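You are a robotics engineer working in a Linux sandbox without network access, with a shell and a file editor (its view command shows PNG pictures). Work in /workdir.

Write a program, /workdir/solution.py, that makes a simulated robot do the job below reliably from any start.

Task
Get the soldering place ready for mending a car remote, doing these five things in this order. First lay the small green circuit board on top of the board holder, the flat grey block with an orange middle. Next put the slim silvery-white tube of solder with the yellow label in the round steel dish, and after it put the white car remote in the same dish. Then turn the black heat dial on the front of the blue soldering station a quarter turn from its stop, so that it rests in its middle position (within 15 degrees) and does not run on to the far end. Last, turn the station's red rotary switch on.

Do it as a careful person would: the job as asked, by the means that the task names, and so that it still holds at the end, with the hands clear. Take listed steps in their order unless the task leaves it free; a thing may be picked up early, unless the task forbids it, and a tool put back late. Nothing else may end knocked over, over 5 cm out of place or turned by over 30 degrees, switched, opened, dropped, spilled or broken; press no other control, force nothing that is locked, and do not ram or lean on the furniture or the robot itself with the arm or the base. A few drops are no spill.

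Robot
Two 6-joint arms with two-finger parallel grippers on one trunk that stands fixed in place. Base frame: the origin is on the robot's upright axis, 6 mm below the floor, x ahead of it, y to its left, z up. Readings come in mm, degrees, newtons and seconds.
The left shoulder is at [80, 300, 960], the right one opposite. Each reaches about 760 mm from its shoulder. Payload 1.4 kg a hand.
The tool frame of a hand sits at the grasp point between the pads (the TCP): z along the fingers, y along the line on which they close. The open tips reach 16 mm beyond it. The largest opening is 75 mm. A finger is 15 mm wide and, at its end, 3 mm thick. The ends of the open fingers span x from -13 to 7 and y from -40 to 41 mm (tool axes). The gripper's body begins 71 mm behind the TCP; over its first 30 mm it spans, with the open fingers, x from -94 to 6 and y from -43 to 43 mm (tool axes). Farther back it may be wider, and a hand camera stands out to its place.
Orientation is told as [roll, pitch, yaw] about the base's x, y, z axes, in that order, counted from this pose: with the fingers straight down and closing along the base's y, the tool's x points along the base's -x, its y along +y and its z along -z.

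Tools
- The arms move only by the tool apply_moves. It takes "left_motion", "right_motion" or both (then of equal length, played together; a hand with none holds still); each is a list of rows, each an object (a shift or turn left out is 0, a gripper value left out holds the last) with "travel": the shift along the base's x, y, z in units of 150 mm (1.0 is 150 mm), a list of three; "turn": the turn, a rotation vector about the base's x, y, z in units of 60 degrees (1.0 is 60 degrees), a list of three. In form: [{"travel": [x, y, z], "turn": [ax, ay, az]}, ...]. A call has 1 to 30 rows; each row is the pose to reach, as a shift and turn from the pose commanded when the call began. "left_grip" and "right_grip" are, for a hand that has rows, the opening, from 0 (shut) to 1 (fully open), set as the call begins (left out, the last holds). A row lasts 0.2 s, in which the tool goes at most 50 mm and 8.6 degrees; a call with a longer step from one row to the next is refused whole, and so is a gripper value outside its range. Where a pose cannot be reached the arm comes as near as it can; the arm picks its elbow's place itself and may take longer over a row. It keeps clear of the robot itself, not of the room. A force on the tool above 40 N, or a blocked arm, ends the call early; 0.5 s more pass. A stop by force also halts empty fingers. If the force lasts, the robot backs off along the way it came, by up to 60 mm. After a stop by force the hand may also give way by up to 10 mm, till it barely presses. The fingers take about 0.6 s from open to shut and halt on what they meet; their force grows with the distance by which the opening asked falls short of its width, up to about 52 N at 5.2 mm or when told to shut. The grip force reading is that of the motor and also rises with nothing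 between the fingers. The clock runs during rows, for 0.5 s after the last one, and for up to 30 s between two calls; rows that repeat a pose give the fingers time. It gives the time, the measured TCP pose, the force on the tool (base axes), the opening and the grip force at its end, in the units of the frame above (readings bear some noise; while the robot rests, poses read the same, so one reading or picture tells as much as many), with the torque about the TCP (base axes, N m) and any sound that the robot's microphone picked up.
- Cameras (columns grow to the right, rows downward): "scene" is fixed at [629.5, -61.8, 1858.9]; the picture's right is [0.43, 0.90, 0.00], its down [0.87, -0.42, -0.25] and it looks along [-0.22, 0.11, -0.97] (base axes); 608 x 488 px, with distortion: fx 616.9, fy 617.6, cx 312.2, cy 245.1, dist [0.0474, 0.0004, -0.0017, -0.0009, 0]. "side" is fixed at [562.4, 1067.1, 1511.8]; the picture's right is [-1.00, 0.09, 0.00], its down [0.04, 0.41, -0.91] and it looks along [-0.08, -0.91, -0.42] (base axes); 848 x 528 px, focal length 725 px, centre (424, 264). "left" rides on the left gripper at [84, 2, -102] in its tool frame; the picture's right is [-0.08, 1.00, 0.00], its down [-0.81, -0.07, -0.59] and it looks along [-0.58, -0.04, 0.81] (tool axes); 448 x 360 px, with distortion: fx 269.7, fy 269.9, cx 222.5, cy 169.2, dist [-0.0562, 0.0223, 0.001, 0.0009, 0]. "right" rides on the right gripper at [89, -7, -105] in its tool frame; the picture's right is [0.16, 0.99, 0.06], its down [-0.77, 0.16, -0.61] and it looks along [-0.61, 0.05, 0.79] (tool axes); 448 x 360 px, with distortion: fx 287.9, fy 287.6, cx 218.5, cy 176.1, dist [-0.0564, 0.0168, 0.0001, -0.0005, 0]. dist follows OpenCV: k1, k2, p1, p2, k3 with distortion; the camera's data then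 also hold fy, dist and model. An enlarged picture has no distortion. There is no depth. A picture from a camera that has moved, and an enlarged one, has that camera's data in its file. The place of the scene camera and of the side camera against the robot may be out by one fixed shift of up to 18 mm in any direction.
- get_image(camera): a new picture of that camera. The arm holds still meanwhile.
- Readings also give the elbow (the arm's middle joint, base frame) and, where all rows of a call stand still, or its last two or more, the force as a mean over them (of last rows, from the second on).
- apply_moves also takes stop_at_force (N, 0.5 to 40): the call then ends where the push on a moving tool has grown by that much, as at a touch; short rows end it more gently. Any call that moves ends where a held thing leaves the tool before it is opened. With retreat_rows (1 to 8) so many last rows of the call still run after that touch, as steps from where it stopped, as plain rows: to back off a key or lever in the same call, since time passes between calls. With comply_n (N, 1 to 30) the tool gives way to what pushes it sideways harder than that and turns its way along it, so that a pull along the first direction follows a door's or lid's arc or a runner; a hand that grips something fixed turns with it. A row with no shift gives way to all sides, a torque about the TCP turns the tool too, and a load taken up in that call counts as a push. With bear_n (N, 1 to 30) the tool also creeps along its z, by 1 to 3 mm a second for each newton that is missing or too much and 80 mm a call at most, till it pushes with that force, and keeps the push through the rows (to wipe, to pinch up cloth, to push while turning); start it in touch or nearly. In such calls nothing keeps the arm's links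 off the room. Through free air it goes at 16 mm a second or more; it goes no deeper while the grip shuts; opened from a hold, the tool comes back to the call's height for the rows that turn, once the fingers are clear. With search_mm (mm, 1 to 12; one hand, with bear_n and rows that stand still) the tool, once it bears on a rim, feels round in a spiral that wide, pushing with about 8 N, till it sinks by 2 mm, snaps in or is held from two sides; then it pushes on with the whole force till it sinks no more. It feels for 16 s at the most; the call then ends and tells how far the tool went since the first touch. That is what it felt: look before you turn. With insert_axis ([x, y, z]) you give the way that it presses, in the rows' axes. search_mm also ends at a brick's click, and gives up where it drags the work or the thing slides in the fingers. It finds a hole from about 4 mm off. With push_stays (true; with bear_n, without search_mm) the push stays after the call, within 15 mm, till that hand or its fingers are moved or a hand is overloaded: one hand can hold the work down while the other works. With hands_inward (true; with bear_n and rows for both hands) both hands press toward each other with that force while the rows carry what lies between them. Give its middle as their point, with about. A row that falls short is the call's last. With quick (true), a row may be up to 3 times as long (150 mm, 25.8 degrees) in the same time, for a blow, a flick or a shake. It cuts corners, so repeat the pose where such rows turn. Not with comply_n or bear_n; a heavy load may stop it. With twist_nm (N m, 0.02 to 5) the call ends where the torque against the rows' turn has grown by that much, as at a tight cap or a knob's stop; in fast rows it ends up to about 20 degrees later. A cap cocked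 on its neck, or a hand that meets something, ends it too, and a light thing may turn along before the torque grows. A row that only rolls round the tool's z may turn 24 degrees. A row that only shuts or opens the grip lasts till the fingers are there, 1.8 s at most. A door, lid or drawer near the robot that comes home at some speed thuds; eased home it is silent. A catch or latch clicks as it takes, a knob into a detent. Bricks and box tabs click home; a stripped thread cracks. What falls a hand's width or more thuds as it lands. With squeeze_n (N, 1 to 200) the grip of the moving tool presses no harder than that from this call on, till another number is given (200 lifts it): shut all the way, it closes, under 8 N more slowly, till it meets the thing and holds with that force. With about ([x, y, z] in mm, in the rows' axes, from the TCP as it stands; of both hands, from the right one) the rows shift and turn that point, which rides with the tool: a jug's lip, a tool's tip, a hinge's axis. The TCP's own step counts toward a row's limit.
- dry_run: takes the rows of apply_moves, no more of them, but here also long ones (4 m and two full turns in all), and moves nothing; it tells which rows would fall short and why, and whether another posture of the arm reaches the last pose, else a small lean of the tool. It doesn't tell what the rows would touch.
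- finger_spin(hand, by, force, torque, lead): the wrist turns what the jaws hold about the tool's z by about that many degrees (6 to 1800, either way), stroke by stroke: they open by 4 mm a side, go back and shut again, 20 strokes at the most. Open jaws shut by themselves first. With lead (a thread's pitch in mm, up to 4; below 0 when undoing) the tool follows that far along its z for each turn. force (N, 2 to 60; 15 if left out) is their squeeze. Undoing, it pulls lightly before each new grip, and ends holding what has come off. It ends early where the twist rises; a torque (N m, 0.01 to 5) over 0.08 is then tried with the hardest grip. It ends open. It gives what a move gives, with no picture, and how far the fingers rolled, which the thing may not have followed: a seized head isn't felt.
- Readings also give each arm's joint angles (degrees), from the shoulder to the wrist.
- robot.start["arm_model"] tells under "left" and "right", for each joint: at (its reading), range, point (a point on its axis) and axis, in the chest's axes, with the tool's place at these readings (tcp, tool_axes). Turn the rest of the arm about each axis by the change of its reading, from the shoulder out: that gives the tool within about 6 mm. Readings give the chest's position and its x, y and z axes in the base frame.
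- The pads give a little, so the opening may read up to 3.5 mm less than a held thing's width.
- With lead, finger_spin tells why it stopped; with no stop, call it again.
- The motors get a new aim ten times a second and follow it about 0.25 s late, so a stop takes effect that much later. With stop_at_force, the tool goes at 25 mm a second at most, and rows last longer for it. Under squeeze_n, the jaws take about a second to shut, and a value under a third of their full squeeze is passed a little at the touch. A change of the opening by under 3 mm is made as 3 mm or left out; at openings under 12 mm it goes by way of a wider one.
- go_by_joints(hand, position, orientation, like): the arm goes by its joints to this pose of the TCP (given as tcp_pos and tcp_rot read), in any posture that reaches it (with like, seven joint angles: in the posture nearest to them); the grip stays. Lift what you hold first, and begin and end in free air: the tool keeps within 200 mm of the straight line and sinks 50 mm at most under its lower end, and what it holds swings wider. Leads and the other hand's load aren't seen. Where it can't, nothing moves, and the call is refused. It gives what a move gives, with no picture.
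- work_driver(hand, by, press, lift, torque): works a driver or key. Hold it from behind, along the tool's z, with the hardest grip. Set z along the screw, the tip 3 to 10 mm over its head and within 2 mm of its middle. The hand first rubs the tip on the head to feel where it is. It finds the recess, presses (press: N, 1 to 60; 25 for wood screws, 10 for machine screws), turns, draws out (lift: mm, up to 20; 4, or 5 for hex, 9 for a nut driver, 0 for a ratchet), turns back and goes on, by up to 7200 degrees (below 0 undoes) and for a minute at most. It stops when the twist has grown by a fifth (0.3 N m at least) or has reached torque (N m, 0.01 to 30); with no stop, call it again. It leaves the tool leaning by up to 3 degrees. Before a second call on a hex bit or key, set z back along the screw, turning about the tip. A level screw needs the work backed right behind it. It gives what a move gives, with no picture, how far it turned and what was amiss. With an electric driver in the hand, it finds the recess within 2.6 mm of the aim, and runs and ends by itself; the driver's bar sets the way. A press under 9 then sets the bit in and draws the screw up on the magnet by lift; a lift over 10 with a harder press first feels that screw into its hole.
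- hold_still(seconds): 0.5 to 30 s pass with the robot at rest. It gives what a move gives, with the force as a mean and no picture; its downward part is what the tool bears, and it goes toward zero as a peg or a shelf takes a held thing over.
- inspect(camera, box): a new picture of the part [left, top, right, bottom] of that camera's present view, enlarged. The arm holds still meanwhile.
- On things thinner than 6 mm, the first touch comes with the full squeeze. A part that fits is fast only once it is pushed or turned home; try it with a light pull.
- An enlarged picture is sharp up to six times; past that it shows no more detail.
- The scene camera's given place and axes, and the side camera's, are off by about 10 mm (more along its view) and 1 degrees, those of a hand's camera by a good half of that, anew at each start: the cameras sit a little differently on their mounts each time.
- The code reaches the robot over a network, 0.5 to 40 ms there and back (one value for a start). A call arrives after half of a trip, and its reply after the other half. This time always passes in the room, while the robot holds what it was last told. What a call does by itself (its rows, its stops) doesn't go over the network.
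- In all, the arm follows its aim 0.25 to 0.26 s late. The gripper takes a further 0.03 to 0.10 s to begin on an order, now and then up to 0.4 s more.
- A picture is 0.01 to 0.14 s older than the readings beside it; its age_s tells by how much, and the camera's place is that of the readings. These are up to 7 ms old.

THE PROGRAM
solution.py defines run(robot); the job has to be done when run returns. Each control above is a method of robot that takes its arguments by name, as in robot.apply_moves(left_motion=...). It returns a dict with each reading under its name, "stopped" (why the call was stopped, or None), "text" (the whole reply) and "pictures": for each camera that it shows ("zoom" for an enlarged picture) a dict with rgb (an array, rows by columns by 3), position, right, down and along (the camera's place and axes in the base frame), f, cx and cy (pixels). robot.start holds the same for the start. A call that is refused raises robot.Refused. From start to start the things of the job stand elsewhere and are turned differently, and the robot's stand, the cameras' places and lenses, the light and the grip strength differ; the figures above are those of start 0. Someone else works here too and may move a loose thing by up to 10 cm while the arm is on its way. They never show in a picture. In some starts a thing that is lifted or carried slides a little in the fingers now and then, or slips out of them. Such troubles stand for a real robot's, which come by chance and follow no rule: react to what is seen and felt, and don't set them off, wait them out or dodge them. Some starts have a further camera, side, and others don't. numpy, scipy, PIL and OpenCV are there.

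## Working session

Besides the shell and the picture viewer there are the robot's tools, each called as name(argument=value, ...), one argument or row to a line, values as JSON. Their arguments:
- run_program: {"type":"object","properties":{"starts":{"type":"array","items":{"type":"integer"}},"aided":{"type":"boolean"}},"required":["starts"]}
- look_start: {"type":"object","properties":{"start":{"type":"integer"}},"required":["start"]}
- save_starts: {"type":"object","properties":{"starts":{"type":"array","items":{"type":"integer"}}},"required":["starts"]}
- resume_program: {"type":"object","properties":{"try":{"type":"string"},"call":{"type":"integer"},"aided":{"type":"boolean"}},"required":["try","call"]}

Start 0 reads:
time: 0.0
left_tcp_pos: [301.7, 302.2, 889.6]
left_tcp_rot: [0.4, 0.9, 0.0]
left_wrist_force: [1.3, 0.2, -0.1]
left_torque: [0.0, 0.0, 0.04]
left_finger_gap: 75.0
left_finger_force: 0.1
left_joint angles: [-0.3, 7.5, 0.0, 117.7, 55.6, 90.4, -0.2]
left_elbow: [115.3, 300.0, 1222.1]
right_tcp_pos: [302.4, -301.2, 884.4]
right_tcp_rot: [-0.4, 0.7, 0.2]
right_wrist_force: [0.3, 0.2, 0.0]
right_torque: [0.0, -0.01, -0.01]
right_finger_gap: 75.0
right_finger_force: 0.0
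right_joint angles: [0.0, 8.0, 0.0, 118.5, 54.2, 90.4, -0.2]
right_elbow: [116.9, -299.9, 1220.9]
chest position: [-0.1, -0.0, 960.0]
chest axes: [[1.0, 0.0, 0.0], [0.0, 1.0, 0.0], [0.0, 0.0, 1.0]]
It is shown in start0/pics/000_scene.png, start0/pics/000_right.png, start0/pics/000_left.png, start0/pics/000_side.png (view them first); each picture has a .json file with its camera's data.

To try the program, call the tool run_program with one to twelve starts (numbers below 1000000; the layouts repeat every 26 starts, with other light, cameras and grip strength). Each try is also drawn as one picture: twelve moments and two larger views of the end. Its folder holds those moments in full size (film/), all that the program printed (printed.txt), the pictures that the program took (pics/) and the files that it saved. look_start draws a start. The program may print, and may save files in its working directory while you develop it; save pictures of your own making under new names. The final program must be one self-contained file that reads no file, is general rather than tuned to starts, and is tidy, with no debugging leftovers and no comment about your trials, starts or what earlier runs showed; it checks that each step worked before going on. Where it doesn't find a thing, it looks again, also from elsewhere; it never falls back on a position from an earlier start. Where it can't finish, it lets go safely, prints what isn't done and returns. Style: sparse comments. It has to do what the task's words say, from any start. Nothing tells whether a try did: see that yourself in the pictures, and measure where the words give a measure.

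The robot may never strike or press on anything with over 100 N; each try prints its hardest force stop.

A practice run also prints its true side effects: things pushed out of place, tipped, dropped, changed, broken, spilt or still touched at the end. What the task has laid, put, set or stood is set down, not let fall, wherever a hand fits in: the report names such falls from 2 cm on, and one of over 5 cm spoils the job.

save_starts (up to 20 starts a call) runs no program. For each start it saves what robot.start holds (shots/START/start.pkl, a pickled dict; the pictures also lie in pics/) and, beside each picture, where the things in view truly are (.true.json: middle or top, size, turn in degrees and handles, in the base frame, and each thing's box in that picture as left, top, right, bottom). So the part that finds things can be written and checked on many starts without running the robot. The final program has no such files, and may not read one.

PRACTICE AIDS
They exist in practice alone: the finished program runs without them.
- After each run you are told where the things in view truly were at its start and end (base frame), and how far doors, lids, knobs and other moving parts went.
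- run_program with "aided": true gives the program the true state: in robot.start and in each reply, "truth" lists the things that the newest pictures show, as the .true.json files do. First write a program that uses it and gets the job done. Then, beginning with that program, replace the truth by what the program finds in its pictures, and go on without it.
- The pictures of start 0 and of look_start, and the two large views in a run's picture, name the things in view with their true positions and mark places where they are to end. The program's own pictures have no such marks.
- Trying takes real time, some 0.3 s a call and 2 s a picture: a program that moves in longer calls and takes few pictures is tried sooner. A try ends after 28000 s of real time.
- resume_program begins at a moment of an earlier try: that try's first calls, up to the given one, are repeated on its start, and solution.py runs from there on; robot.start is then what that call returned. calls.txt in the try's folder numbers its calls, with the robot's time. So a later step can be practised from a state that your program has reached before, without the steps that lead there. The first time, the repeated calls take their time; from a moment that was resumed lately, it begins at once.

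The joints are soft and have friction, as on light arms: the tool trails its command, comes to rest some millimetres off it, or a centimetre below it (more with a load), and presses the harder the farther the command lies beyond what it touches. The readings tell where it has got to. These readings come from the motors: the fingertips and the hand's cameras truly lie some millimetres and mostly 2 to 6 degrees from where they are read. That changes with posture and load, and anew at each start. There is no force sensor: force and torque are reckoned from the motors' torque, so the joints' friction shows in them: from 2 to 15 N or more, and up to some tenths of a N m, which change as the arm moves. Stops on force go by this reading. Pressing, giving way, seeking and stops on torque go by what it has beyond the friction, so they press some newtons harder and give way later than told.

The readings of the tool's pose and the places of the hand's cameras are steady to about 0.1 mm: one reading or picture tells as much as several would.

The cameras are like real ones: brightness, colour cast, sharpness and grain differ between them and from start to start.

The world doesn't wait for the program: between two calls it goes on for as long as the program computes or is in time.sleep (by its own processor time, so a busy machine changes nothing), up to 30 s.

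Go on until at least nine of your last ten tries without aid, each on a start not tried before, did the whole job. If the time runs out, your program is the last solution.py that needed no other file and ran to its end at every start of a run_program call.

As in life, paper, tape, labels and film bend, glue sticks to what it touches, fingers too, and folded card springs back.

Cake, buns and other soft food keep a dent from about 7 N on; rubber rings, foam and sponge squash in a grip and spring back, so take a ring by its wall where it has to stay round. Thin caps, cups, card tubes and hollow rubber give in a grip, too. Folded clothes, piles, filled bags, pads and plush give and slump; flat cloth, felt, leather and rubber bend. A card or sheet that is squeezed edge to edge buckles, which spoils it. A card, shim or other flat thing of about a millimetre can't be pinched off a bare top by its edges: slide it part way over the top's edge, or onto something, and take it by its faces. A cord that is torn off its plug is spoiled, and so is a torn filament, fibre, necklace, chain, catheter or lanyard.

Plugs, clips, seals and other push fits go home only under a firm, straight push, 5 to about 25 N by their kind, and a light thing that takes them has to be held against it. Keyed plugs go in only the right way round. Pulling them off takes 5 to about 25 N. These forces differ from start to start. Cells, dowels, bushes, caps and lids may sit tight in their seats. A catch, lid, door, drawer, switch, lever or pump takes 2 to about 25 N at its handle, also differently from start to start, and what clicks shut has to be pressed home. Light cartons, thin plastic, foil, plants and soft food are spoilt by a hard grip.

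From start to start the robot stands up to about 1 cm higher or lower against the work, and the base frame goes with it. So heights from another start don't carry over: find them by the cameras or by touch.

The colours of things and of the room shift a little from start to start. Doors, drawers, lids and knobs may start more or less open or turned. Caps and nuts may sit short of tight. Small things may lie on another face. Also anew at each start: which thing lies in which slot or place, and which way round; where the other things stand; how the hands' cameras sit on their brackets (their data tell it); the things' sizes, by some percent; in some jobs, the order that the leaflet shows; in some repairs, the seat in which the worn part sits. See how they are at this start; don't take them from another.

```bash
cd /workdir; ls -laR . | head -50; cat start0/pics/*.json; nproc; python3 -c "import cv2, scipy, numpy; print(cv2.__version__, scipy.__version__, numpy.__version__)"; pip list 2>/dev/null
```

```text
.:
total 16
drwxr-xr-x  4 agent agent 4096 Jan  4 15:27 .
drwxr-xr-x 22 root  root  4096 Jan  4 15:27 ..
drwxr-xr-x  2 agent agent 4096 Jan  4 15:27 pics
drwxr-xr-x  3 agent agent 4096 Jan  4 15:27 start0

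./pics:
total 8
drwxr-xr-x 2 agent agent 4096 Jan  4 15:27 .
drwxr-xr-x 4 agent agent 4096 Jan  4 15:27 ..

./start0:
total 12
drwxr-xr-x 3 agent agent 4096 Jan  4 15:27 .
drwxr-xr-x 4 agent agent 4096 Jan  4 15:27 ..
drwxr-xr-x 2 agent agent 4096 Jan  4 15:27 pics

./start0/pics:
total 1448
drwxr-xr-x 2 agent agent   4096 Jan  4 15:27 .
drwxr-xr-x 3 agent agent   4096 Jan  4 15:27 ..
-rw-r--r-- 1 agent agent    273 Jan  1  1970 000_left.json
-rw-r--r-- 1 agent agent 167386 Jan  1  1970 000_left.png
-rw-r--r-- 1 agent agent    276 Jan  1  1970 000_right.json
-rw-r--r-- 1 agent agent 192587 Jan  1  1970 000_right.png
-rw-r--r-- 1 agent agent    273 Jan  1  1970 000_scene.json
-rw-r--r-- 1 agent agent 416815 Jan  1  1970 000_scene.png
-rw-r--r-- 1 agent agent    197 Jan  1  1970 000_side.json
-rw-r--r-- 1 agent agent 672344 Jan  1  1970 000_side.png
{"position": [218.4, 303.6, 994.1], "right": [0.0821, 0.9966, 0.0102], "down": [0.8165, -0.0731, 0.5726], "along": [0.5715, -0.0387, -0.8197], "f": 269.7, "cx": 222.5, "cy": 169.2, "fy": 269.9, "dist": [-0.0562, 0.0223, 0.001, 0.0009, 0], "model": "radial", "age_s": 0.045}{"position": [214.3, -309.3, 990.8], "right": [-0.1628, 0.9846, -0.0636], "down": [0.7805, 0.1679, 0.6021], "along": [0.6035, 0.0483, -0.7958], "f": 287.9, "cx": 218.5, "cy": 176.1, "fy": 287.6, "dist": [-0.0564, 0.0168, 0.0001, -0.0005, 0], "model": "radial", "age_s": 0.021}{"position": [629.5, -61.8, 1858.9], "right": [0.4324, 0.9017, 0.0], "down": [0.874, -0.4191, -0.2458], "along": [-0.2216, 0.1063, -0.9693], "f": 616.9, "cx": 312.2, "cy": 245.1, "fy": 617.6, "dist": [0.0474, 0.0004, -0.0017, -0.0009, 0], "model": "radial", "age_s": 0.102}{"position": [562.4, 1067.1, 1511.8], "right": [-0.9958, 0.0919, 0.0], "down": [0.0382, 0.4136, -0.9096], "along": [-0.0836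, -0.9058, -0.4154], "f": 725.3, "cx": 424.0, "cy": 264.0, "age_s": 0.065}2
4.12.0 1.16.1 2.3.5
```

View /workdir/start0/pics/000_scene.png

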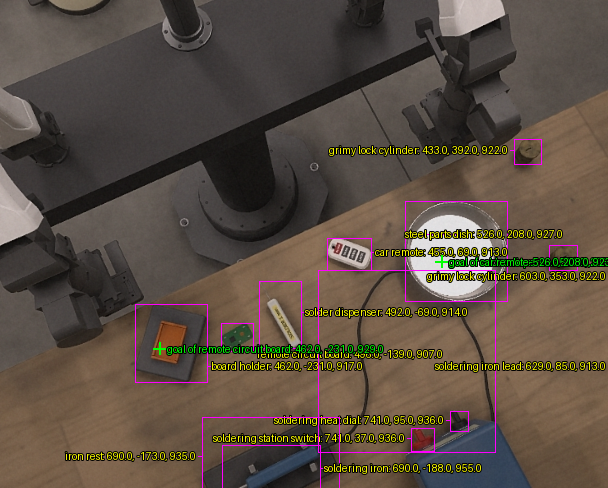

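View /workdir/start0/pics/000_side.png

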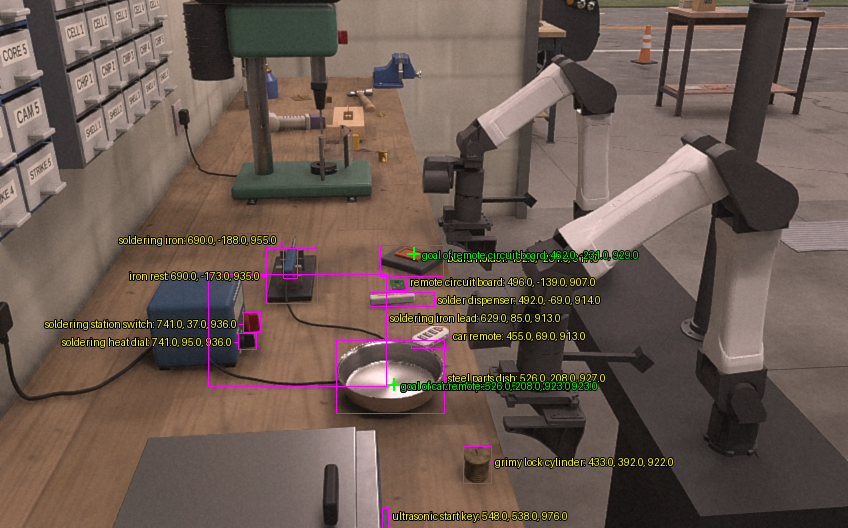

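View /workdir/start0/pics/000_left.png

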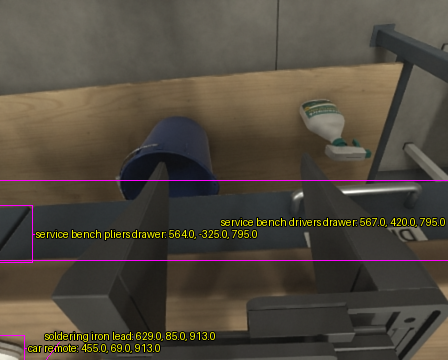

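View /workdir/start0/pics/000_right.png

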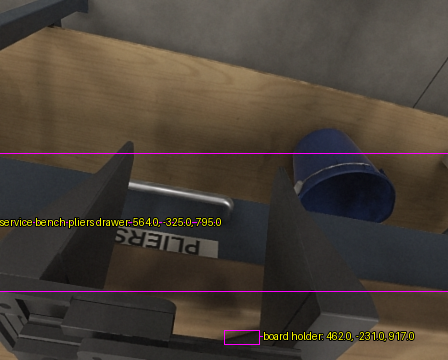

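save_starts(
  starts=[0,1,2,3,4,5,6,7,8,9,10,11,12,13,14,15],
)

```text
shots/0: start.pkl, pics/000_scene.true.json, pics/000_right.true.json, pics/000_left.true.json, pics/000_side.true.json
shots/1: start.pkl, pics/000_scene.true.json, pics/000_right.true.json, pics/000_left.true.json, pics/000_side.true.json
shots/2: start.pkl, pics/000_scene.true.json, pics/000_right.true.json, pics/000_left.true.json, pics/000_side.true.json
shots/3: start.pkl, pics/000_scene.true.json, pics/000_right.true.json, pics/000_left.true.json, pics/000_side.true.json
shots/4: start.pkl, pics/000_scene.true.json, pics/000_right.true.json, pics/000_left.true.json, pics/000_side.true.json
shots/5: start.pkl, pics/000_scene.true.json, pics/000_right.true.json, pics/000_left.true.json, pics/000_side.true.json
shots/6: start.pkl, pics/000_scene.true.json, pics/000_right.true.json, pics/000_left.true.json, pics/000_side.true.json
shots/7: start.pkl, pics/000_scene.true.json, pics/000_right.true.json, pics/000_left.true.json, pics/000_side.true.json
shots/8: start.pkl, pics/000_scene.true.json, pics/000_right.true.json, pics/000_left.true.json, pics/000_side.true.json
shots/9: start.pkl, pics/000_scene.true.json, pics/000_right.true.json, pics/000_left.true.json, pics/000_side.true.json
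shots/10: start.pkl, pics/000_scene.true.json, pics/000_right.true.json, pics/000_left.true.json, pics/000_side.true.json
shots/11: start.pkl, pics/000_scene.true.json, pics/000_right.true.json, pics/000_left.true.json, pics/000_side.true.json
shots/12: start.pkl, pics/000_scene.true.json, pics/000_right.true.json, pics/000_left.true.json, pics/000_side.true.json
shots/13: start.pkl, pics/000_scene.true.json, pics/000_right.true.json, pics/000_left.true.json, pics/000_side.true.json
shots/14: start.pkl, pics/000_scene.true.json, pics/000_right.true.json, pics/000_left.true.json, pics/000_side.true.json
shots/15: start.pkl, pics/000_scene.true.json, pics/000_right.true.json, pics/000_left.true.json, pics/000_side.true.json
```

```bash
cd /workdir; ls shots/0 shots/0/pics; cat shots/0/pics/000_scene.true.json; python3 -c "
import pickle
s=pickle.load(open('shots/0/start.pkl','rb'))
for k,v in s.items():
    if k=='pictures':
        for c,p in v.items(): print(c,{a:(b if a!='rgb' else b.shape) for a,b in p.items()})
    else: print(k,repr(v))
"
```

```text
shots/0:
pics
start.pkl

shots/0/pics:
000_left.json
000_left.png
000_left.true.json
000_right.json
000_right.png
000_right.true.json
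000_scene.json
000_scene.png
000_scene.true.json
000_side.json
000_side.png
000_side.true.json
{"time_s": 0.0, "things": [{"name": "remote circuit board", "centre": [496.0, -139.0, 907.0], "size": [44.0, 26.0, 3.0], "yaw": 94.0, "tilt": 0, "foot_top_z": [906.0, 909.0], "box": [221, 323, 253, 351]}, {"name": "board holder", "centre": [462.0, -231.0, 917.0], "size": [100.0, 83.0, 23.0], "yaw": -39.0, "tilt": 0, "foot_top_z": [906.0, 929.0], "box": [135, 304, 207, 382]}, {"name": "solder dispenser", "centre": [492.0, -69.0, 914.0], "size": [115.0, 16.0, 16.0], "yaw": -175.0, "tilt": 0, "foot_top_z": [906.0, 922.0], "box": [259, 281, 301, 348]}, {"name": "steel parts dish", "centre": [526.0, 208.0, 927.0], "size": [150.0, 146.0, 42.0], "yaw": -172.0, "tilt": 0, "foot_top_z": [906.0, 948.0], "box": [405, 201, 507, 301]}, {"name": "car remote", "centre": [455.0, 69.0, 913.0], "size": [65.0, 34.0, 14.0], "yaw": 43.0, "tilt": 0, "foot_top_z": [906.0, 919.0], "box": [327, 238, 371, 270]}, {"name": "soldering heat dial", "centre": [741.0, 95.0, 936.0], "handles": [[734.0, 95.0, 936.0]], "moves": "turns", "axis": [1.0, 0.0, 0.0], "pivot": [751.0, 95.0, 936.0], "now": 0.0, "shut_open": [0.0, 180.0], "box": [450, 411, 468, 431]}, {"name": "soldering station switch", "centre": [741.0, 37.0, 936.0], "handles": [[734.0, 37.0, 936.0]], "moves": "turns", "axis": [1.0, 0.0, 0.0], "pivot": [751.0, 37.0, 936.0], "now": 0.0, "shut_open": [0.0, 90.0], "box": [411, 428, 434, 451]}, {"name": "grimy lock cylinder", "centre": [433.0, 392.0, 922.0], "size": [33.0, 33.0, 32.0], "yaw": 4.0, "tilt": 0, "foot_top_z": [906.0, 938.0], "box": [514, 139, 541, 164]}, {"name": "service bench pliers drawer", "centre": [564.0, -325.0, 795.0], "handles": [[396.0, -324.0, 801.0]], "moves": "slides", "axis": [-1.0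, 0.0, 0.0], "now": 0.0, "shut_open": [0.0, 320.0]}, {"name": "service bench drivers drawer", "centre": [567.0, 420.0, 795.0], "handles": [[399.0, 421.0, 801.0]], "moves": "slides", "axis": [-1.0, 0.0, 0.0], "now": 0.0, "shut_open": [0.0, 320.0]}, {"name": "grimy lock cylinder", "centre": [603.0, 353.0, 922.0], "size": [33.0, 33.0, 32.0], "yaw": 16.0, "tilt": 0, "foot_top_z": [906.0, 938.0], "box": [549, 245, 577, 270]}, {"name": "ultrasonic start key", "centre": [548.0, 538.0, 976.0], "handles": [[545.0, 538.0, 976.0]], "moves": "slides", "axis": [1.0, 0.0, 0.0], "now": -0.0, "shut_open": [0.0, 3.0]}, {"name": "soldering iron lead", "centre": [629.0, 85.0, 913.0], "corners": [[548.0, 163.0, 908.0], [511.0, 98.0, 908.0], [690.0, -97.0, 955.0], [791.0, 128.0, 926.0]], "top_z": 955.0, "box": [318, 270, 495, 452]}, {"name": "iron rest", "centre": [690.0, -173.0, 935.0], "size": [180.0, 80.0, 58.0], "yaw": -90.0, "tilt": 0, "foot_top_z": [906.0, 964.0], "box": [202, 417, 339, 496]}, {"name": "soldering iron", "centre": [690.0, -188.0, 955.0], "size": [180.0, 18.0, 18.0], "yaw": -90.0, "tilt": 0, "foot_top_z": [946.0, 964.0], "box": [222, 445, 320, 496]}]}stopped None
text 'time: 0.0\nleft_tcp_pos: [301.7, 302.2, 889.6]\nleft_tcp_rot: [0.4, 0.9, 0.0]\nleft_wrist_force: [1.3, 0.2, -0.1]\nleft_torque: [0.0, 0.0, 0.04]\nleft_finger_gap: 75.0\nleft_finger_force: 0.1\nleft_joint angles: [-0.3, 7.5, 0.0, 117.7, 55.6, 90.4, -0.2]\nleft_elbow: [115.3, 300.0, 1222.1]\nright_tcp_pos: [302.4, -301.2, 884.4]\nright_tcp_rot: [-0.4, 0.7, 0.2]\nright_wrist_force: [0.3, 0.2, 0.0]\nright_torque: [0.0, -0.01, -0.01]\nright_finger_gap: 75.0\nright_finger_force: 0.0\nright_joint angles: [0.0, 8.0, 0.0, 118.5, 54.2, 90.4, -0.2]\nright_elbow: [116.9, -299.9, 1220.9]\nchest position: [-0.1, -0.0, 960.0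]\nchest axes: [[1.0, 0.0, 0.0], [0.0, 1.0, 0.0], [0.0, 0.0, 1.0]]'
time 0.0
left_tcp_pos [301.7, 302.2, 889.6]
left_tcp_rot [0.4, 0.9, 0.0]
left_wrist_force [1.3, 0.2, -0.1]
left_torque [0.0, 0.0, 0.04]
left_finger_gap 75.0
left_finger_force 0.1
left_joint angles [-0.3, 7.5, 0.0, 117.7, 55.6, 90.4, -0.2]
left_elbow [115.3, 300.0, 1222.1]
right_tcp_pos [302.4, -301.2, 884.4]
right_tcp_rot [-0.4, 0.7, 0.2]
right_wrist_force [0.3, 0.2, 0.0]
right_torque [0.0, -0.01, -0.01]
right_finger_gap 75.0
right_finger_force 0.0
right_joint angles [0.0, 8.0, 0.0, 118.5, 54.2, 90.4, -0.2]
right_elbow [116.9, -299.9, 1220.9]
chest position [-0.1, -0.0, 960.0]
chest axes [[1.0, 0.0, 0.0], [0.0, 1.0, 0.0], [0.0, 0.0, 1.0]]
scene {'position': array([ 629.5,  -61.8, 1858.9]), 'right': array([0.4324, 0.9017, 0.    ]), 'down': array([ 0.874 , -0.4191, -0.2458]), 'along': array([-0.2216,  0.1063, -0.9693]), 'f': 616.9, 'cx': 312.2, 'cy': 245.1, 'fy': 617.6, 'dist': array([ 0.0474,  0.0004, -0.0017, -0.0009,  0.    ]), 'model': 'radial', 'age_s': 0.102, 'rgb': (488, 608, 3)}
right {'position': array([ 214.3, -309.3,  990.8]), 'right': array([-0.1628,  0.9846, -0.0636]), 'down': array([0.7805, 0.1679, 0.6021]), 'along': array([ 0.6035,  0.0483, -0.7958]), 'f': 287.9, 'cx': 218.5, 'cy': 176.1, 'fy': 287.6, 'dist': array([-0.0564,  0.0168,  0.0001, -0.0005,  0.    ]), 'model': 'radial', 'age_s': 0.021, 'rgb': (360, 448, 3)}
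left {'position': array([218.4, 303.6, 994.1]), 'right': array([0.0821, 0.9966, 0.0102]), 'down': array([ 0.8165, -0.0731,  0.5726]), 'along': array([ 0.5715, -0.0387, -0.8197]), 'f': 269.7, 'cx': 222.5, 'cy': 169.2, 'fy': 269.9, 'dist': array([-0.0562,  0.0223,  0.001 ,  0.0009,  0.    ]), 'model': 'radial', 'age_s': 0.045, 'rgb': (360, 448, 3)}
side {'position': array([ 562.4, 1067.1, 1511.8]), 'right': array([-0.9958,  0.0919,  0.    ]), 'down': array([ 0.0382,  0.4136, -0.9096]), 'along': array([-0.0836, -0.9058, -0.4154]), 'f': 725.3, 'cx': 424.0, 'cy': 264.0, 'age_s': 0.065, 'rgb': (528, 848, 3)}
arm_model {'left': {'at': [-0.27, 7.55, 0.0, 117.7, 55.62, 90.37, -0.22], 'range': [[-148.0, 173.0], [-88.0, 118.0], [0.0, 0.0], [2.0, 175.0], [-88.0, 88.0], [2.0, 178.0], [-118.0, 118.0]], 'point': [[60.0, 300.0, -40.9], [80.0, 300.1, 0.0], [80.0, 300.1, 0.0], [114.7, 300.2, 261.7], [349.4, 301.3, 169.3], [387.8, 301.5, 94.7], [347.7, 301.6, 60.0]], 'axis': [[0.0, 0.0, -1.0], [-0.0047, 1.0, 0.0], [0.0, 0.0, 0.0], [-0.0047, 1.0, 0.0], [-0.0047, 1.0, 0.0], [0.9999, 0.0047, -0.0152], [0.0152, -0.0063, 0.9999]], 'slides': [False, False, False, False, False, False, False], 'tcp': [301.7, 302.4, -70.3], 'tool_axes': [[-0.9999, -0.0008, 0.0152], [-0.0007, 1.0, 0.0064], [-0.0152, 0.0063, -0.9999]]}, 'right': {'at': [0.01, 8.0, 0.0, 118.47, 54.24, 90.4, -0.22], 'range': [[-148.0, 173.0], [-88.0, 118.0], [0.0, 0.0], [2.0, 175.0], [-88.0, 88.0], [2.0, 178.0], [-118.0, 118.0]], 'point': [[60.0, -300.0, -40.9], [80.0, -300.0, 0.0], [80.0, -300.0, 0.0], [116.8, -300.0, 261.4], [349.4, -299.9, 164.0], [388.0, -299.9, 89.5], [348.1, -300.2, 54.7]], 'axis': [[0.0, 0.0, 1.0], [-0.0002, 1.0, 0.0], [0.0, 0.0, 0.0], [-0.0002, 1.0, 0.0], [-0.0002, 1.0, 0.0], [-0.9999, -0.0002, 0.0125], [-0.0125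, -0.007, -0.9999]], 'slides': [False, False, False, False, False, False, False], 'tcp': [302.4, -301.3, -75.7], 'tool_axes': [[-0.9999, -0.0039, 0.0125], [-0.004, 1.0, -0.007], [-0.0125, -0.007, -0.9999]]}}
```

save_starts(
  starts=[16,17,18,19,20,21,22,23,24,25,26,27,28,29,30,31,32,33,34,35],
)

```text
shots/16: start.pkl, pics/000_scene.true.json, pics/000_right.true.json, pics/000_left.true.json, pics/000_side.true.json
shots/17: start.pkl, pics/000_scene.true.json, pics/000_right.true.json, pics/000_left.true.json, pics/000_side.true.json
shots/18: start.pkl, pics/000_scene.true.json, pics/000_right.true.json, pics/000_left.true.json, pics/000_side.true.json
shots/19: start.pkl, pics/000_scene.true.json, pics/000_right.true.json, pics/000_left.true.json, pics/000_side.true.json
shots/20: start.pkl, pics/000_scene.true.json, pics/000_right.true.json, pics/000_left.true.json, pics/000_side.true.json
shots/21: start.pkl, pics/000_scene.true.json, pics/000_right.true.json, pics/000_left.true.json, pics/000_side.true.json
shots/22: start.pkl, pics/000_scene.true.json, pics/000_right.true.json, pics/000_left.true.json, pics/000_side.true.json
shots/23: start.pkl, pics/000_scene.true.json, pics/000_right.true.json, pics/000_left.true.json, pics/000_side.true.json
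shots/24: start.pkl, pics/000_scene.true.json, pics/000_right.true.json, pics/000_left.true.json, pics/000_side.true.json
shots/25: start.pkl, pics/000_scene.true.json, pics/000_right.true.json, pics/000_left.true.json, pics/000_side.true.json
shots/26: start.pkl, pics/000_scene.true.json, pics/000_right.true.json, pics/000_left.true.json, pics/000_side.true.json
shots/27: start.pkl, pics/000_scene.true.json, pics/000_right.true.json, pics/000_left.true.json, pics/000_side.true.json
shots/28: start.pkl, pics/000_scene.true.json, pics/000_right.true.json, pics/000_left.true.json, pics/000_side.true.json
shots/29: start.pkl, pics/000_scene.true.json, pics/000_right.true.json, pics/000_left.true.json, pics/000_side.true.json
shots/30: start.pkl, pics/000_scene.true.json, pics/000_right.true.json, pics/000_left.true.json, pics/000_side.true.json
shots/31: start.pkl, pics/000_scene.true.json, pics/000_right.true.json, pics/000_left.true.json, pics/000_side.true.json
shots/32: start.pkl, pics/000_scene.true.json, pics/000_right.true.json, pics/000_left.true.json, pics/000_side.true.json
shots/33: start.pkl, pics/000_scene.true.json, pics/000_right.true.json, pics/000_left.true.json, pics/000_side.true.json
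shots/34: start.pkl, pics/000_scene.true.json, pics/000_right.true.json, pics/000_left.true.json, pics/000_side.true.json
shots/35: start.pkl, pics/000_scene.true.json, pics/000_right.true.json, pics/000_left.true.json, pics/000_side.true.json
```

```bash
cd /workdir; mkdir -p dev; cat > dev/summ.py <<'E'
import pickle,json,glob,os,numpy as np
from PIL import Image
ids=sorted(int(d) for d in os.listdir('shots'))
for i in ids:
    s=pickle.load(open(f'shots/{i}/start.pkl','rb'))
    T={}
    for f in glob.glob(f'shots/{i}/pics/*.true.json'):
        for t in json.load(open(f))['things']: T.setdefault(t['name'],t)
    o=f'{i} {"side" if "side" in s["pictures"] else "----"} '
    for n in ['remote circuit board','board holder','solder dispenser','steel parts dish','car remote']:
        t=T.get(n)
        o+=f"| {[int(x) for x in t['centre']]} {[int(x) for x in t['size']]} {t['yaw']:.0f},{t['tilt']} " if t else '| none '
    for n in ['soldering heat dial','soldering station switch']:
        t=T.get(n)
        o+=f"| {[int(x) for x in t['centre']]} {t['axis']} {t['now']} " if t else '| none '
    print(o.replace(', ',','))
for i in ids:
    s=pickle.load(open(f'shots/{i}/start.pkl','rb'))
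    p=s['pictures']['scene']; print(i,p['position'],p['right'],p['along'],p['f'],p['rgb'].shape,s['pictures']['left']['rgb'].shape,s['pictures']['left']['f'], s['left_tcp_pos'])
E
python3 dev/summ.py
```

```text
0 side | [496,-139,907] [44,26,3] 94,0 | [462,-231,917] [100,83,23] -39,0 | [492,-69,914] [115,16,16] -175,0 | [526,208,927] [150,146,42] -172,0 | [455,69,913] [65,34,14] 43,0 | [741,95,936] [1.0,0.0,0.0] 0.0 | [741,37,936] [1.0,0.0,0.0] 0.0 
1 side | [413,-120,895] [44,26,3] -157,0 | [438,-243,905] [102,83,24] 87,0 | [582,-24,902] [115,16,16] 29,90 | [543,255,918] [150,146,42] 39,5 | [388,201,900] [65,34,14] 55,0 | [700,175,924] [1.0,0.07,0.0] 0.0 | [704,117,924] [1.0,0.07,0.0] 0.0 
2 side | [427,-205,899] [44,26,3] -112,0 | [445,-346,908] [108,82,21] -65,0 | [519,-90,905] [115,16,16] -75,0 | [504,131,918] [150,146,42] 159,0 | [434,-42,904] [65,34,14] 73,0 | [754,11,927] [1.0,-0.1,0.0] 0.0 | [748,-47,927] [1.0,-0.1,0.0] 0.0 
3 side | [409,50,901] [44,26,3] 109,0 | [578,-173,910] [103,86,22] -78,0 | [542,-26,907] [115,16,16] 96,0 | [588,249,924] [150,146,42] 79,5 | [424,116,906] [65,34,14] 102,0 | [708,169,929] [1.0,0.08,0.0] 0.0 | [713,111,929] [1.0,0.08,0.0] 0.0 
4 side | [424,-105,906] [44,26,3] 81,0 | [492,-327,915] [103,86,21] 89,0 | [527,-136,912] [115,16,16] 2,0 | [603,69,927] [150,146,42] -51,2 | [415,33,911] [65,34,14] 146,0 | [730,25,934] [1.0,-0.02,0.0] 0.0 | [729,-33,934] [1.0,-0.02,0.0] 0.0 
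5 side | [379,-99,894] [44,26,3] 35,0 | [439,-383,903] [104,86,21] 47,0 | [482,-127,900] [115,16,16] -18,0 | [424,161,913] [150,146,42] 86,0 | [401,28,899] [65,34,14] 64,0 | [697,49,922] [1.0,-0.1,0.0] 0.0 | [691,-9,922] [1.0,-0.1,0.0] 0.0 
6 side | [513,-200,894] [44,26,3] -52,0 | [462,-349,904] [93,82,23] -133,0 | [539,-101,901] [115,16,16] -1,0 | [452,51,915] [150,146,42] 153,2 | [412,-116,899] [65,34,14] 29,0 | [724,19,923] [1.0,-0.05,0.0] 0.0 | [721,-39,923] [1.0,-0.05,0.0] 0.0 
7 side | [460,-250,896] [44,26,3] 179,0 | [572,-344,905] [101,85,22] -27,0 | [554,-142,903] [115,16,16] -101,0 | [577,147,918] [150,146,42] -126,3 | [477,-11,901] [65,34,14] 111,0 | [797,44,925] [1.0,-0.1,0.0] 0.0 | [792,-14,925] [1.0,-0.1,0.0] 0.0 
8 side | [395,-152,902] [44,26,3] 59,0 | [430,-260,912] [98,78,22] 162,0 | [433,-30,909] [115,16,16] -25,0 | [540,185,923] [150,146,42] -81,1 | [439,53,908] [65,34,14] -104,0 | [732,65,931] [1.0,-0.08,0.0] 0.0 | [728,7,931] [1.0,-0.08,0.0] 0.0 
9 side | [451,-165,893] [44,26,3] 91,0 | [575,-315,903] [102,82,23] 161,0 | [577,-129,899] [115,16,16] -69,0 | [642,84,916] [150,146,42] -12,5 | [448,-23,898] [65,34,14] 81,0 | [781,29,921] [1.0,-0.03,0.0] 0.0 | [779,-29,921] [1.0,-0.03,0.0] 0.0 
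10 side | [477,-20,909] [44,26,3] -83,0 | [633,-208,919] [106,76,23] -83,0 | [669,105,916] [115,16,16] -16,0 | [658,284,931] [150,146,42] -92,4 | [499,102,915] [65,34,14] -37,0 | [798,246,938] [1.0,0.07,0.0] 0.0 | [802,188,938] [1.0,0.07,0.0] 0.0 
11 side | [416,-195,905] [44,26,3] -78,0 | [547,-337,914] [96,85,22] -170,0 | [442,-34,911] [115,16,16] -132,0 | [538,137,924] [150,146,42] -99,0 | [385,130,910] [65,34,14] 107,0 | [697,136,933] [1.0,0.07,0.0] 0.0 | [701,78,933] [1.0,0.07,0.0] 0.0 
12 side | [427,-289,897] [44,26,3] -165,0 | [514,-408,907] [96,78,23] 68,0 | [575,-215,904] [115,16,16] -75,0 | [558,-30,917] [150,146,42] -100,1 | [422,90,902] [65,34,14] 0,0 | [731,-8,926] [1.0,-0.05,0.0] 0.0 | [728,-66,926] [1.0,-0.05,0.0] 0.0 
13 side | [429,-159,902] [44,26,3] 39,0 | [597,-144,912] [99,83,23] 94,0 | [532,-6,908] [115,16,16] -37,0 | [563,259,925] [150,146,42] -10,4 | [414,230,907] [65,34,14] 171,0 | [717,177,930] [1.0,0.07,0.0] 0.0 | [721,119,930] [1.0,0.07,0.0] 0.0 
14 side | [426,-251,907] [44,26,3] -95,0 | [502,-320,916] [105,75,21] -22,0 | [500,-149,913] [115,16,16] 143,0 | [554,62,926] [150,146,42] 177,0 | [430,26,912] [65,34,14] -23,0 | [719,48,935] [1.0,0.01,0.0] 0.0 | [719,-10,935] [1.0,0.01,0.0] 0.0 
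15 side | [482,-56,908] [44,26,3] 29,0 | [491,-267,917] [95,85,22] -127,0 | [621,-41,914] [115,16,16] -47,0 | [543,167,927] [150,146,42] 87,0 | [477,42,913] [65,34,14] -20,0 | [804,54,936] [1.0,-0.08,0.0] 0.0 | [799,-4,936] [1.0,-0.08,0.0] 0.0 
16 side | [545,-88,899] [44,26,3] 72,0 | [639,-211,908] [94,86,21] 134,0 | [543,46,905] [115,16,16] 60,0 | [522,200,918] [150,146,42] 99,0 | [465,-47,904] [65,34,14] 96,0 | [779,118,927] [0.99,0.11,0.0] 0.0 | [786,61,927] [0.99,0.11,0.0] 0.0 
17 side | [421,-50,907] [44,26,3] -102,0 | [397,-261,916] [98,84,22] 107,0 | [506,-96,913] [115,16,16] -132,0 | [621,201,929] [150,146,42] -142,4 | [423,98,912] [65,34,14] -89,0 | [732,126,935] [0.99,-0.1,0.0] 0.0 | [726,68,935] [0.99,-0.1,0.0] 0.0 
18 side | [479,9,902] [44,26,3] -17,0 | [582,-256,912] [96,80,23] 55,0 | [580,-2,909] [115,16,16] -23,0 | [621,259,925] [150,146,42] 129,4 | [480,103,908] [65,34,14] 115,0 | [768,220,931] [1.0,0.09,0.0] 0.0 | [773,163,931] [1.0,0.09,0.0] 0.0 
19 side | [597,-178,910] [44,26,3] -4,0 | [596,-281,919] [95,79,22] 121,0 | [589,-45,916] [115,16,16] -32,0 | [568,152,931] [150,146,42] 65,3 | [498,-41,915] [65,34,14] -41,0 | [801,82,938] [1.0,0.06,0.0] 0.0 | [804,25,938] [1.0,0.06,0.0] 0.0 
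20 side | [429,-81,899] [44,26,3] 115,0 | [534,-244,908] [107,87,21] 37,0 | [503,-75,906] [115,16,16] 157,0 | [456,198,919] [150,146,42] -87,0 | [421,64,905] [65,34,14] -146,0 | [705,106,928] [1.0,0.09,0.0] 0.0 | [710,48,928] [1.0,0.09,0.0] 0.0 
21 side | [456,-135,892] [44,26,3] 20,0 | [500,-230,901] [105,75,21] -85,0 | [497,-44,899] [115,16,16] -41,0 | [667,201,915] [150,146,42] -73,4 | [469,43,898] [65,34,14] 173,0 | [770,112,921] [1.0,0.08,0.0] 0.0 | [775,54,921] [1.0,0.08,0.0] 0.0 
22 side | [594,-100,894] [44,26,3] 171,0 | [438,-238,904] [98,76,22] -81,0 | [502,38,901] [115,16,16] 4,0 | [573,282,916] [150,146,42] 18,3 | [382,217,900] [65,34,14] 121,0 | [694,174,923] [0.99,0.12,0.0] 0.0 | [701,117,923] [0.99,0.12,0.0] 0.0 
23 side | [446,-155,902] [44,26,3] -92,0 | [547,-233,912] [94,83,23] -60,0 | [457,14,908] [115,16,16] -179,0 | [609,205,923] [150,146,42] 59,3 | [440,184,907] [65,34,14] -65,0 | [732,170,930] [1.0,0.08,0.0] 0.0 | [737,112,930] [1.0,0.08,0.0] 0.0 
24 side | [404,-110,909] [44,26,3] 48,0 | [537,-296,919] [105,79,23] 13,0 | [547,-88,915] [115,16,16] 171,0 | [492,124,928] [150,146,42] 8,0 | [433,0,914] [65,34,14] 26,0 | [708,32,937] [1.0,0.06,0.0] 0.0 | [711,-26,937] [1.0,0.06,0.0] 0.0 
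25 side | [406,1,895] [44,26,3] -115,0 | [498,-189,903] [106,76,20] -154,0 | [501,84,901] [115,16,16] -173,0 | [517,213,916] [150,146,42] -86,3 | [385,200,900] [65,34,14] -93,0 | [691,96,923] [1.0,-0.05,0.0] 0.0 | [688,38,923] [1.0,-0.05,0.0] 0.0 
26 side | [496,-139,907] [44,26,3] 94,0 | [462,-231,917] [100,83,23] -39,0 | [492,-69,914] [115,16,16] -175,0 | [526,208,927] [150,146,42] -172,0 | [455,69,913] [65,34,14] 43,0 | [741,95,936] [1.0,0.0,0.0] 0.0 | [741,37,936] [1.0,0.0,0.0] 0.0 
27 side | [413,-120,895] [44,26,3] -157,0 | [438,-243,905] [102,83,24] 87,0 | [582,-24,902] [115,16,16] 29,90 | [543,255,918] [150,146,42] 39,5 | [388,201,900] [65,34,14] 55,0 | [700,175,924] [1.0,0.07,0.0] 0.0 | [704,117,924] [1.0,0.07,0.0] 0.0 
28 side | [427,-205,899] [44,26,3] -112,0 | [445,-346,908] [108,82,21] -65,0 | [519,-90,905] [115,16,16] -75,0 | [504,131,918] [150,146,42] 159,0 | [434,-42,904] [65,34,14] 73,0 | [754,11,927] [1.0,-0.1,0.0] 0.0 | [748,-47,927] [1.0,-0.1,0.0] 0.0 
29 side | [409,50,901] [44,26,3] 109,0 | [578,-173,910] [103,86,22] -78,0 | [542,-26,907] [115,16,16] 96,0 | [588,249,924] [150,146,42] 79,5 | [424,116,906] [65,34,14] 102,0 | [708,169,929] [1.0,0.08,0.0] 0.0 | [713,111,929] [1.0,0.08,0.0] 0.0 
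30 side | [424,-105,906] [44,26,3] 81,0 | [492,-327,915] [103,86,21] 89,0 | [527,-136,912] [115,16,16] 2,0 | [603,69,927] [150,146,42] -51,2 | [415,33,911] [65,34,14] 146,0 | [730,25,934] [1.0,-0.02,0.0] 0.0 | [729,-33,934] [1.0,-0.02,0.0] 0.0 
31 side | [379,-99,894] [44,26,3] 35,0 | [439,-383,903] [104,86,21] 47,0 | [482,-127,900] [115,16,16] -18,0 | [424,161,913] [150,146,42] 86,0 | [401,28,899] [65,34,14] 64,0 | [697,49,922] [1.0,-0.1,0.0] 0.0 | [691,-9,922] [1.0,-0.1,0.0] 0.0 
32 side | [513,-200,894] [44,26,3] -52,0 | [462,-349,904] [93,82,23] -133,0 | [539,-101,901] [115,16,16] -1,0 | [452,51,915] [150,146,42] 153,2 | [412,-116,899] [65,34,14] 29,0 | [724,19,923] [1.0,-0.05,0.0] 0.0 | [721,-39,923] [1.0,-0.05,0.0] 0.0 
33 side | [460,-250,896] [44,26,3] 179,0 | [572,-344,905] [101,85,22] -27,0 | [554,-142,903] [115,16,16] -101,0 | [577,147,918] [150,146,42] -126,3 | [477,-11,901] [65,34,14] 111,0 | [797,44,925] [1.0,-0.1,0.0] 0.0 | [792,-14,925] [1.0,-0.1,0.0] 0.0 
34 side | [395,-152,902] [44,26,3] 59,0 | [430,-260,912] [98,78,22] 162,0 | [433,-30,909] [115,16,16] -25,0 | [540,185,923] [150,146,42] -81,1 | [439,53,908] [65,34,14] -104,0 | [732,65,931] [1.0,-0.08,0.0] 0.0 | [728,7,931] [1.0,-0.08,0.0] 0.0 
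35 side | [451,-165,893] [44,26,3] 91,0 | [575,-315,903] [102,82,23] 161,0 | [577,-129,899] [115,16,16] -69,0 | [642,84,916] [150,146,42] -12,5 | [448,-23,898] [65,34,14] 81,0 | [781,29,921] [1.0,-0.03,0.0] 0.0 | [779,-29,921] [1.0,-0.03,0.0] 0.0 
0 [ 629.5  -61.8 1858.9] [0.4324 0.9017 0.    ] [-0.2216  0.1063 -0.9693] 616.9 (488, 608, 3) (360, 448, 3) 269.7 [301.7, 302.2, 889.6]
1 [ 580.8 -110.8 1869.4] [0.6796 0.7336 0.    ] [-0.2286  0.2118 -0.9502] 605.1 (488, 608, 3) (360, 448, 3) 266.6 [298.8, 246.3, 884.7]
2 [ 578.9 -373.2 1850.5] [0.9207 0.3902 0.    ] [-0.1251  0.2951 -0.9473] 642.7 (488, 608, 3) (360, 448, 3) 293.8 [307.1, 301.0, 885.6]
3 [ 528.9  324.5 1836.3] [-0.9105  0.4135  0.    ] [-0.1067 -0.235  -0.9661] 535.0 (488, 608, 3) (360, 448, 3) 313.8 [305.5, 299.3, 884.5]
4 [6.1530e+02 1.0000e+00 1.8745e+03] [-0.5342  0.8453  0.    ] [-0.1897 -0.1199 -0.9745] 471.5 (488, 608, 3) (360, 448, 3) 309.9 [309.1, 299.7, 885.3]
5 [ 184.  -125.  1858.6] [ 0.2751 -0.9614  0.    ] [ 0.2884  0.0825 -0.954 ] 532.9 (488, 608, 3) (360, 448, 3) 268.9 [306.5, 298.0, 1033.1]
6 [ 332.4 -297.8 1857.9] [ 0.9603 -0.2791  0.    ] [ 0.0708  0.2435 -0.9673] 555.5 (488, 608, 3) (360, 448, 3) 321.3 [308.8, 300.5, 885.3]
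7 [ 527.2 -331.1 1841.6] [0.9811 0.1937 0.    ] [-0.0509  0.2577 -0.9649] 557.0 (488, 608, 3) (360, 448, 3) 258.0 [396.5, 302.8, 886.8]
8 [ 257.8 -190.2 1824.7] [ 0.8233 -0.5676  0.    ] [ 0.167   0.2423 -0.9557] 525.4 (488, 608, 3) (360, 448, 3) 275.8 [305.9, 301.9, 885.1]
9 [ 403.    51.8 1857.3] [-0.8197 -0.5728  0.    ] [ 0.0892 -0.1277 -0.9878] 670.2 (488, 608, 3) (360, 448, 3) 272.5 [396.5, 299.3, 886.5]
10 [ 285.3 -163.3 1845.5] [ 0.6825 -0.7309  0.    ] [ 0.2989  0.2791 -0.9125] 495.1 (488, 608, 3) (360, 448, 3) 261.7 [306.2, 297.6, 886.8]
11 [ 314.   254.5 1919.9] [-0.9303 -0.3667  0.    ] [ 0.1201 -0.3047 -0.9449] 669.6 (488, 608, 3) (360, 448, 3) 252.4 [235.6, 458.2, 1034.9]
12 [ 365.1  -20.  1964.2] [-0.9975 -0.0704  0.    ] [ 0.0125 -0.1767 -0.9842] 498.3 (488, 608, 3) (360, 448, 3) 318.3 [306.9, 297.8, 884.7]
13 [ 569.5  -15.  1874.4] [0.3814 0.9244 0.    ] [-0.2144  0.0885 -0.9727] 581.5 (488, 608, 3) (360, 448, 3) 295.4 [306.0, 300.0, 885.5]
14 [ 341.3   41.1 1881.7] [-0.8598 -0.5106  0.    ] [ 0.0581 -0.0978 -0.9935] 592.4 (488, 608, 3) (360, 448, 3) 311.2 [306.9, 297.6, 885.8]
15 [ 442.    70.4 1870.4] [-0.7225 -0.6913  0.    ] [ 0.0548 -0.0573 -0.9968] 663.0 (488, 608, 3) (360, 448, 3) 314.1 [396.6, 299.4, 884.6]
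16 [ 585.9  260.9 1824.7] [-0.9342  0.3568  0.    ] [-0.0965 -0.2527 -0.9627] 642.9 (488, 608, 3) (360, 448, 3) 258.8 [306.0, 299.8, 885.4]
17 [ 420.3 -242.5 1978.9] [ 0.9998 -0.0221  0.    ] [ 0.0048  0.2184 -0.9758] 629.9 (488, 608, 3) (360, 448, 3) 300.4 [302.8, 300.0, 1031.4]
18 [ 665.3  -44.6 1893.9] [0.6941 0.7198 0.    ] [-0.1482  0.1429 -0.9786] 638.5 (488, 608, 3) (360, 448, 3) 277.0 [308.3, 299.2, 885.0]
19 [ 620.2  271.4 1858.9] [-0.93    0.3675  0.    ] [-0.1131 -0.2861 -0.9515] 610.5 (488, 608, 3) (360, 448, 3) 269.3 [307.0, 300.7, 885.6]
20 [ 216.7  176.7 1886.3] [-0.6477 -0.7619  0.    ] [ 0.2313 -0.1966 -0.9528] 643.5 (488, 608, 3) (360, 448, 3) 285.7 [236.2, 462.9, 1034.3]
21 [ 384.2 -230.1 1841.4] [ 0.9647 -0.2632  0.    ] [ 0.0809  0.2966 -0.9516] 641.7 (488, 608, 3) (360, 448, 3) 285.5 [306.4, 300.8, 886.0]
22 [ 308.2  195.8 1921.2] [-0.5003 -0.8658  0.    ] [ 0.1428 -0.0825 -0.9863] 547.1 (488, 608, 3) (360, 448, 3) 308.3 [234.5, 461.3, 1034.6]
23 [ 241.1  202.9 1836.3] [-0.675  -0.7378  0.    ] [ 0.1992 -0.1822 -0.9629] 582.1 (488, 608, 3) (360, 448, 3) 263.5 [305.6, 300.6, 884.4]
24 [ 712.2  232.6 1861.4] [-0.7077  0.7065  0.    ] [-0.2963 -0.2968 -0.9078] 654.9 (488, 608, 3) (360, 448, 3) 281.4 [236.8, 462.9, 1034.4]
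25 [ 441.5 -132.2 1924.2] [0.9832 0.1827 0.    ] [-0.0299  0.161  -0.9865] 656.4 (488, 608, 3) (360, 448, 3) 299.8 [306.0, 300.4, 1031.4]
26 [ 444.3  251.9 1836.1] [-0.9964 -0.0846  0.    ] [ 0.0221 -0.2608 -0.9652] 656.4 (488, 608, 3) (360, 448, 3) 305.4 [301.2, 302.4, 889.4]
27 [ 137.8 -128.8 1826. ] [ 0.6211 -0.7837  0.    ] [ 0.3023  0.2396 -0.9226] 494.9 (488, 608, 3) (360, 448, 3) 246.5 [299.4, 246.6, 884.9]
28 [ 270.8 -332.9 1849.5] [ 0.8973 -0.4414  0.    ] [ 0.1483  0.3015 -0.9419] 531.9 (488, 608, 3) (360, 448, 3) 286.9 [307.9, 299.5, 885.4]
29 [ 501.9  315.1 1842.8] [-0.9463  0.3232  0.    ] [-0.0801 -0.2345 -0.9688] 565.1 (488, 608, 3) (360, 448, 3) 297.4 [304.6, 300.0, 884.8]
30 [ 564.3 -225.7 1864.3] [0.8668 0.4986 0.    ] [-0.1214  0.211  -0.9699] 595.4 (488, 608, 3) (360, 448, 3) 268.8 [308.1, 300.3, 884.1]
31 [ 140.2  -78.5 1845.4] [-0.0384 -0.9993  0.    ] [ 0.3284 -0.0126 -0.9444] 534.8 (488, 608, 3) (360, 448, 3) 246.7 [306.4, 297.9, 1033.0]
32 [ 246.3  -85.8 2233.4] [ 0.2337 -0.9723  0.    ] [ 0.1646  0.0396 -0.9856] 649.9 (488, 608, 3) (360, 448, 3) 292.2 [309.4, 300.3, 885.3]
33 [ 500.3  236.9 1839.1] [-1.     -0.0026  0.    ] [ 8.000e-04 -3.166e-01 -9.486e-01] 580.9 (488, 608, 3) (360, 448, 3) 297.5 [395.8, 302.6, 886.1]
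34 [ 229.8  -36.  1838. ] [ 0.2723 -0.9622  0.    ] [ 0.2368  0.067  -0.9693] 469.2 (488, 608, 3) (360, 448, 3) 262.3 [306.1, 300.0, 885.5]
35 [ 333.1 -262.4 1818.6] [ 0.9026 -0.4305  0.    ] [ 0.1288  0.2701 -0.9542] 567.9 (488, 608, 3) (360, 448, 3) 308.3 [395.9, 299.2, 885.8]
```

```bash
cd /workdir; cat > dev/sheet.py <<'E'
import sys
from PIL import Image, ImageDraw
def sheet(files,out,cols,scale=1.0):
    ims=[Image.open(f).convert('RGB') for f in files]
    w=int(max(i.width for i in ims)*scale);h=int(max(i.height for i in ims)*scale)
    rows=(len(ims)+cols-1)//cols
    S=Image.new('RGB',(w*cols,h*rows))
    for k,(im,f) in enumerate(zip(ims,files)):
        im=im.resize((int(im.width*scale),int(im.height*scale)),Image.LANCZOS)
        ImageDraw.Draw(im).text((3,3),f[-38:],fill=(255,255,0))
        S.paste(im,(k%cols*w,k//cols*h))
    S.save(out)
if __name__=='__main__':
    sheet(sys.argv[4:],sys.argv[1],int(sys.argv[2]),float(sys.argv[3]))
E
python3 dev/sheet.py /tmp/a.png 3 1 shots/{0,1,2,3,4,5,6,7,8}/pics/000_scene.png
python3 dev/sheet.py /tmp/b.png 3 1 shots/{9,10,11,12,13,17,21,22,24}/pics/000_scene.png
```

```text
(no output)
```

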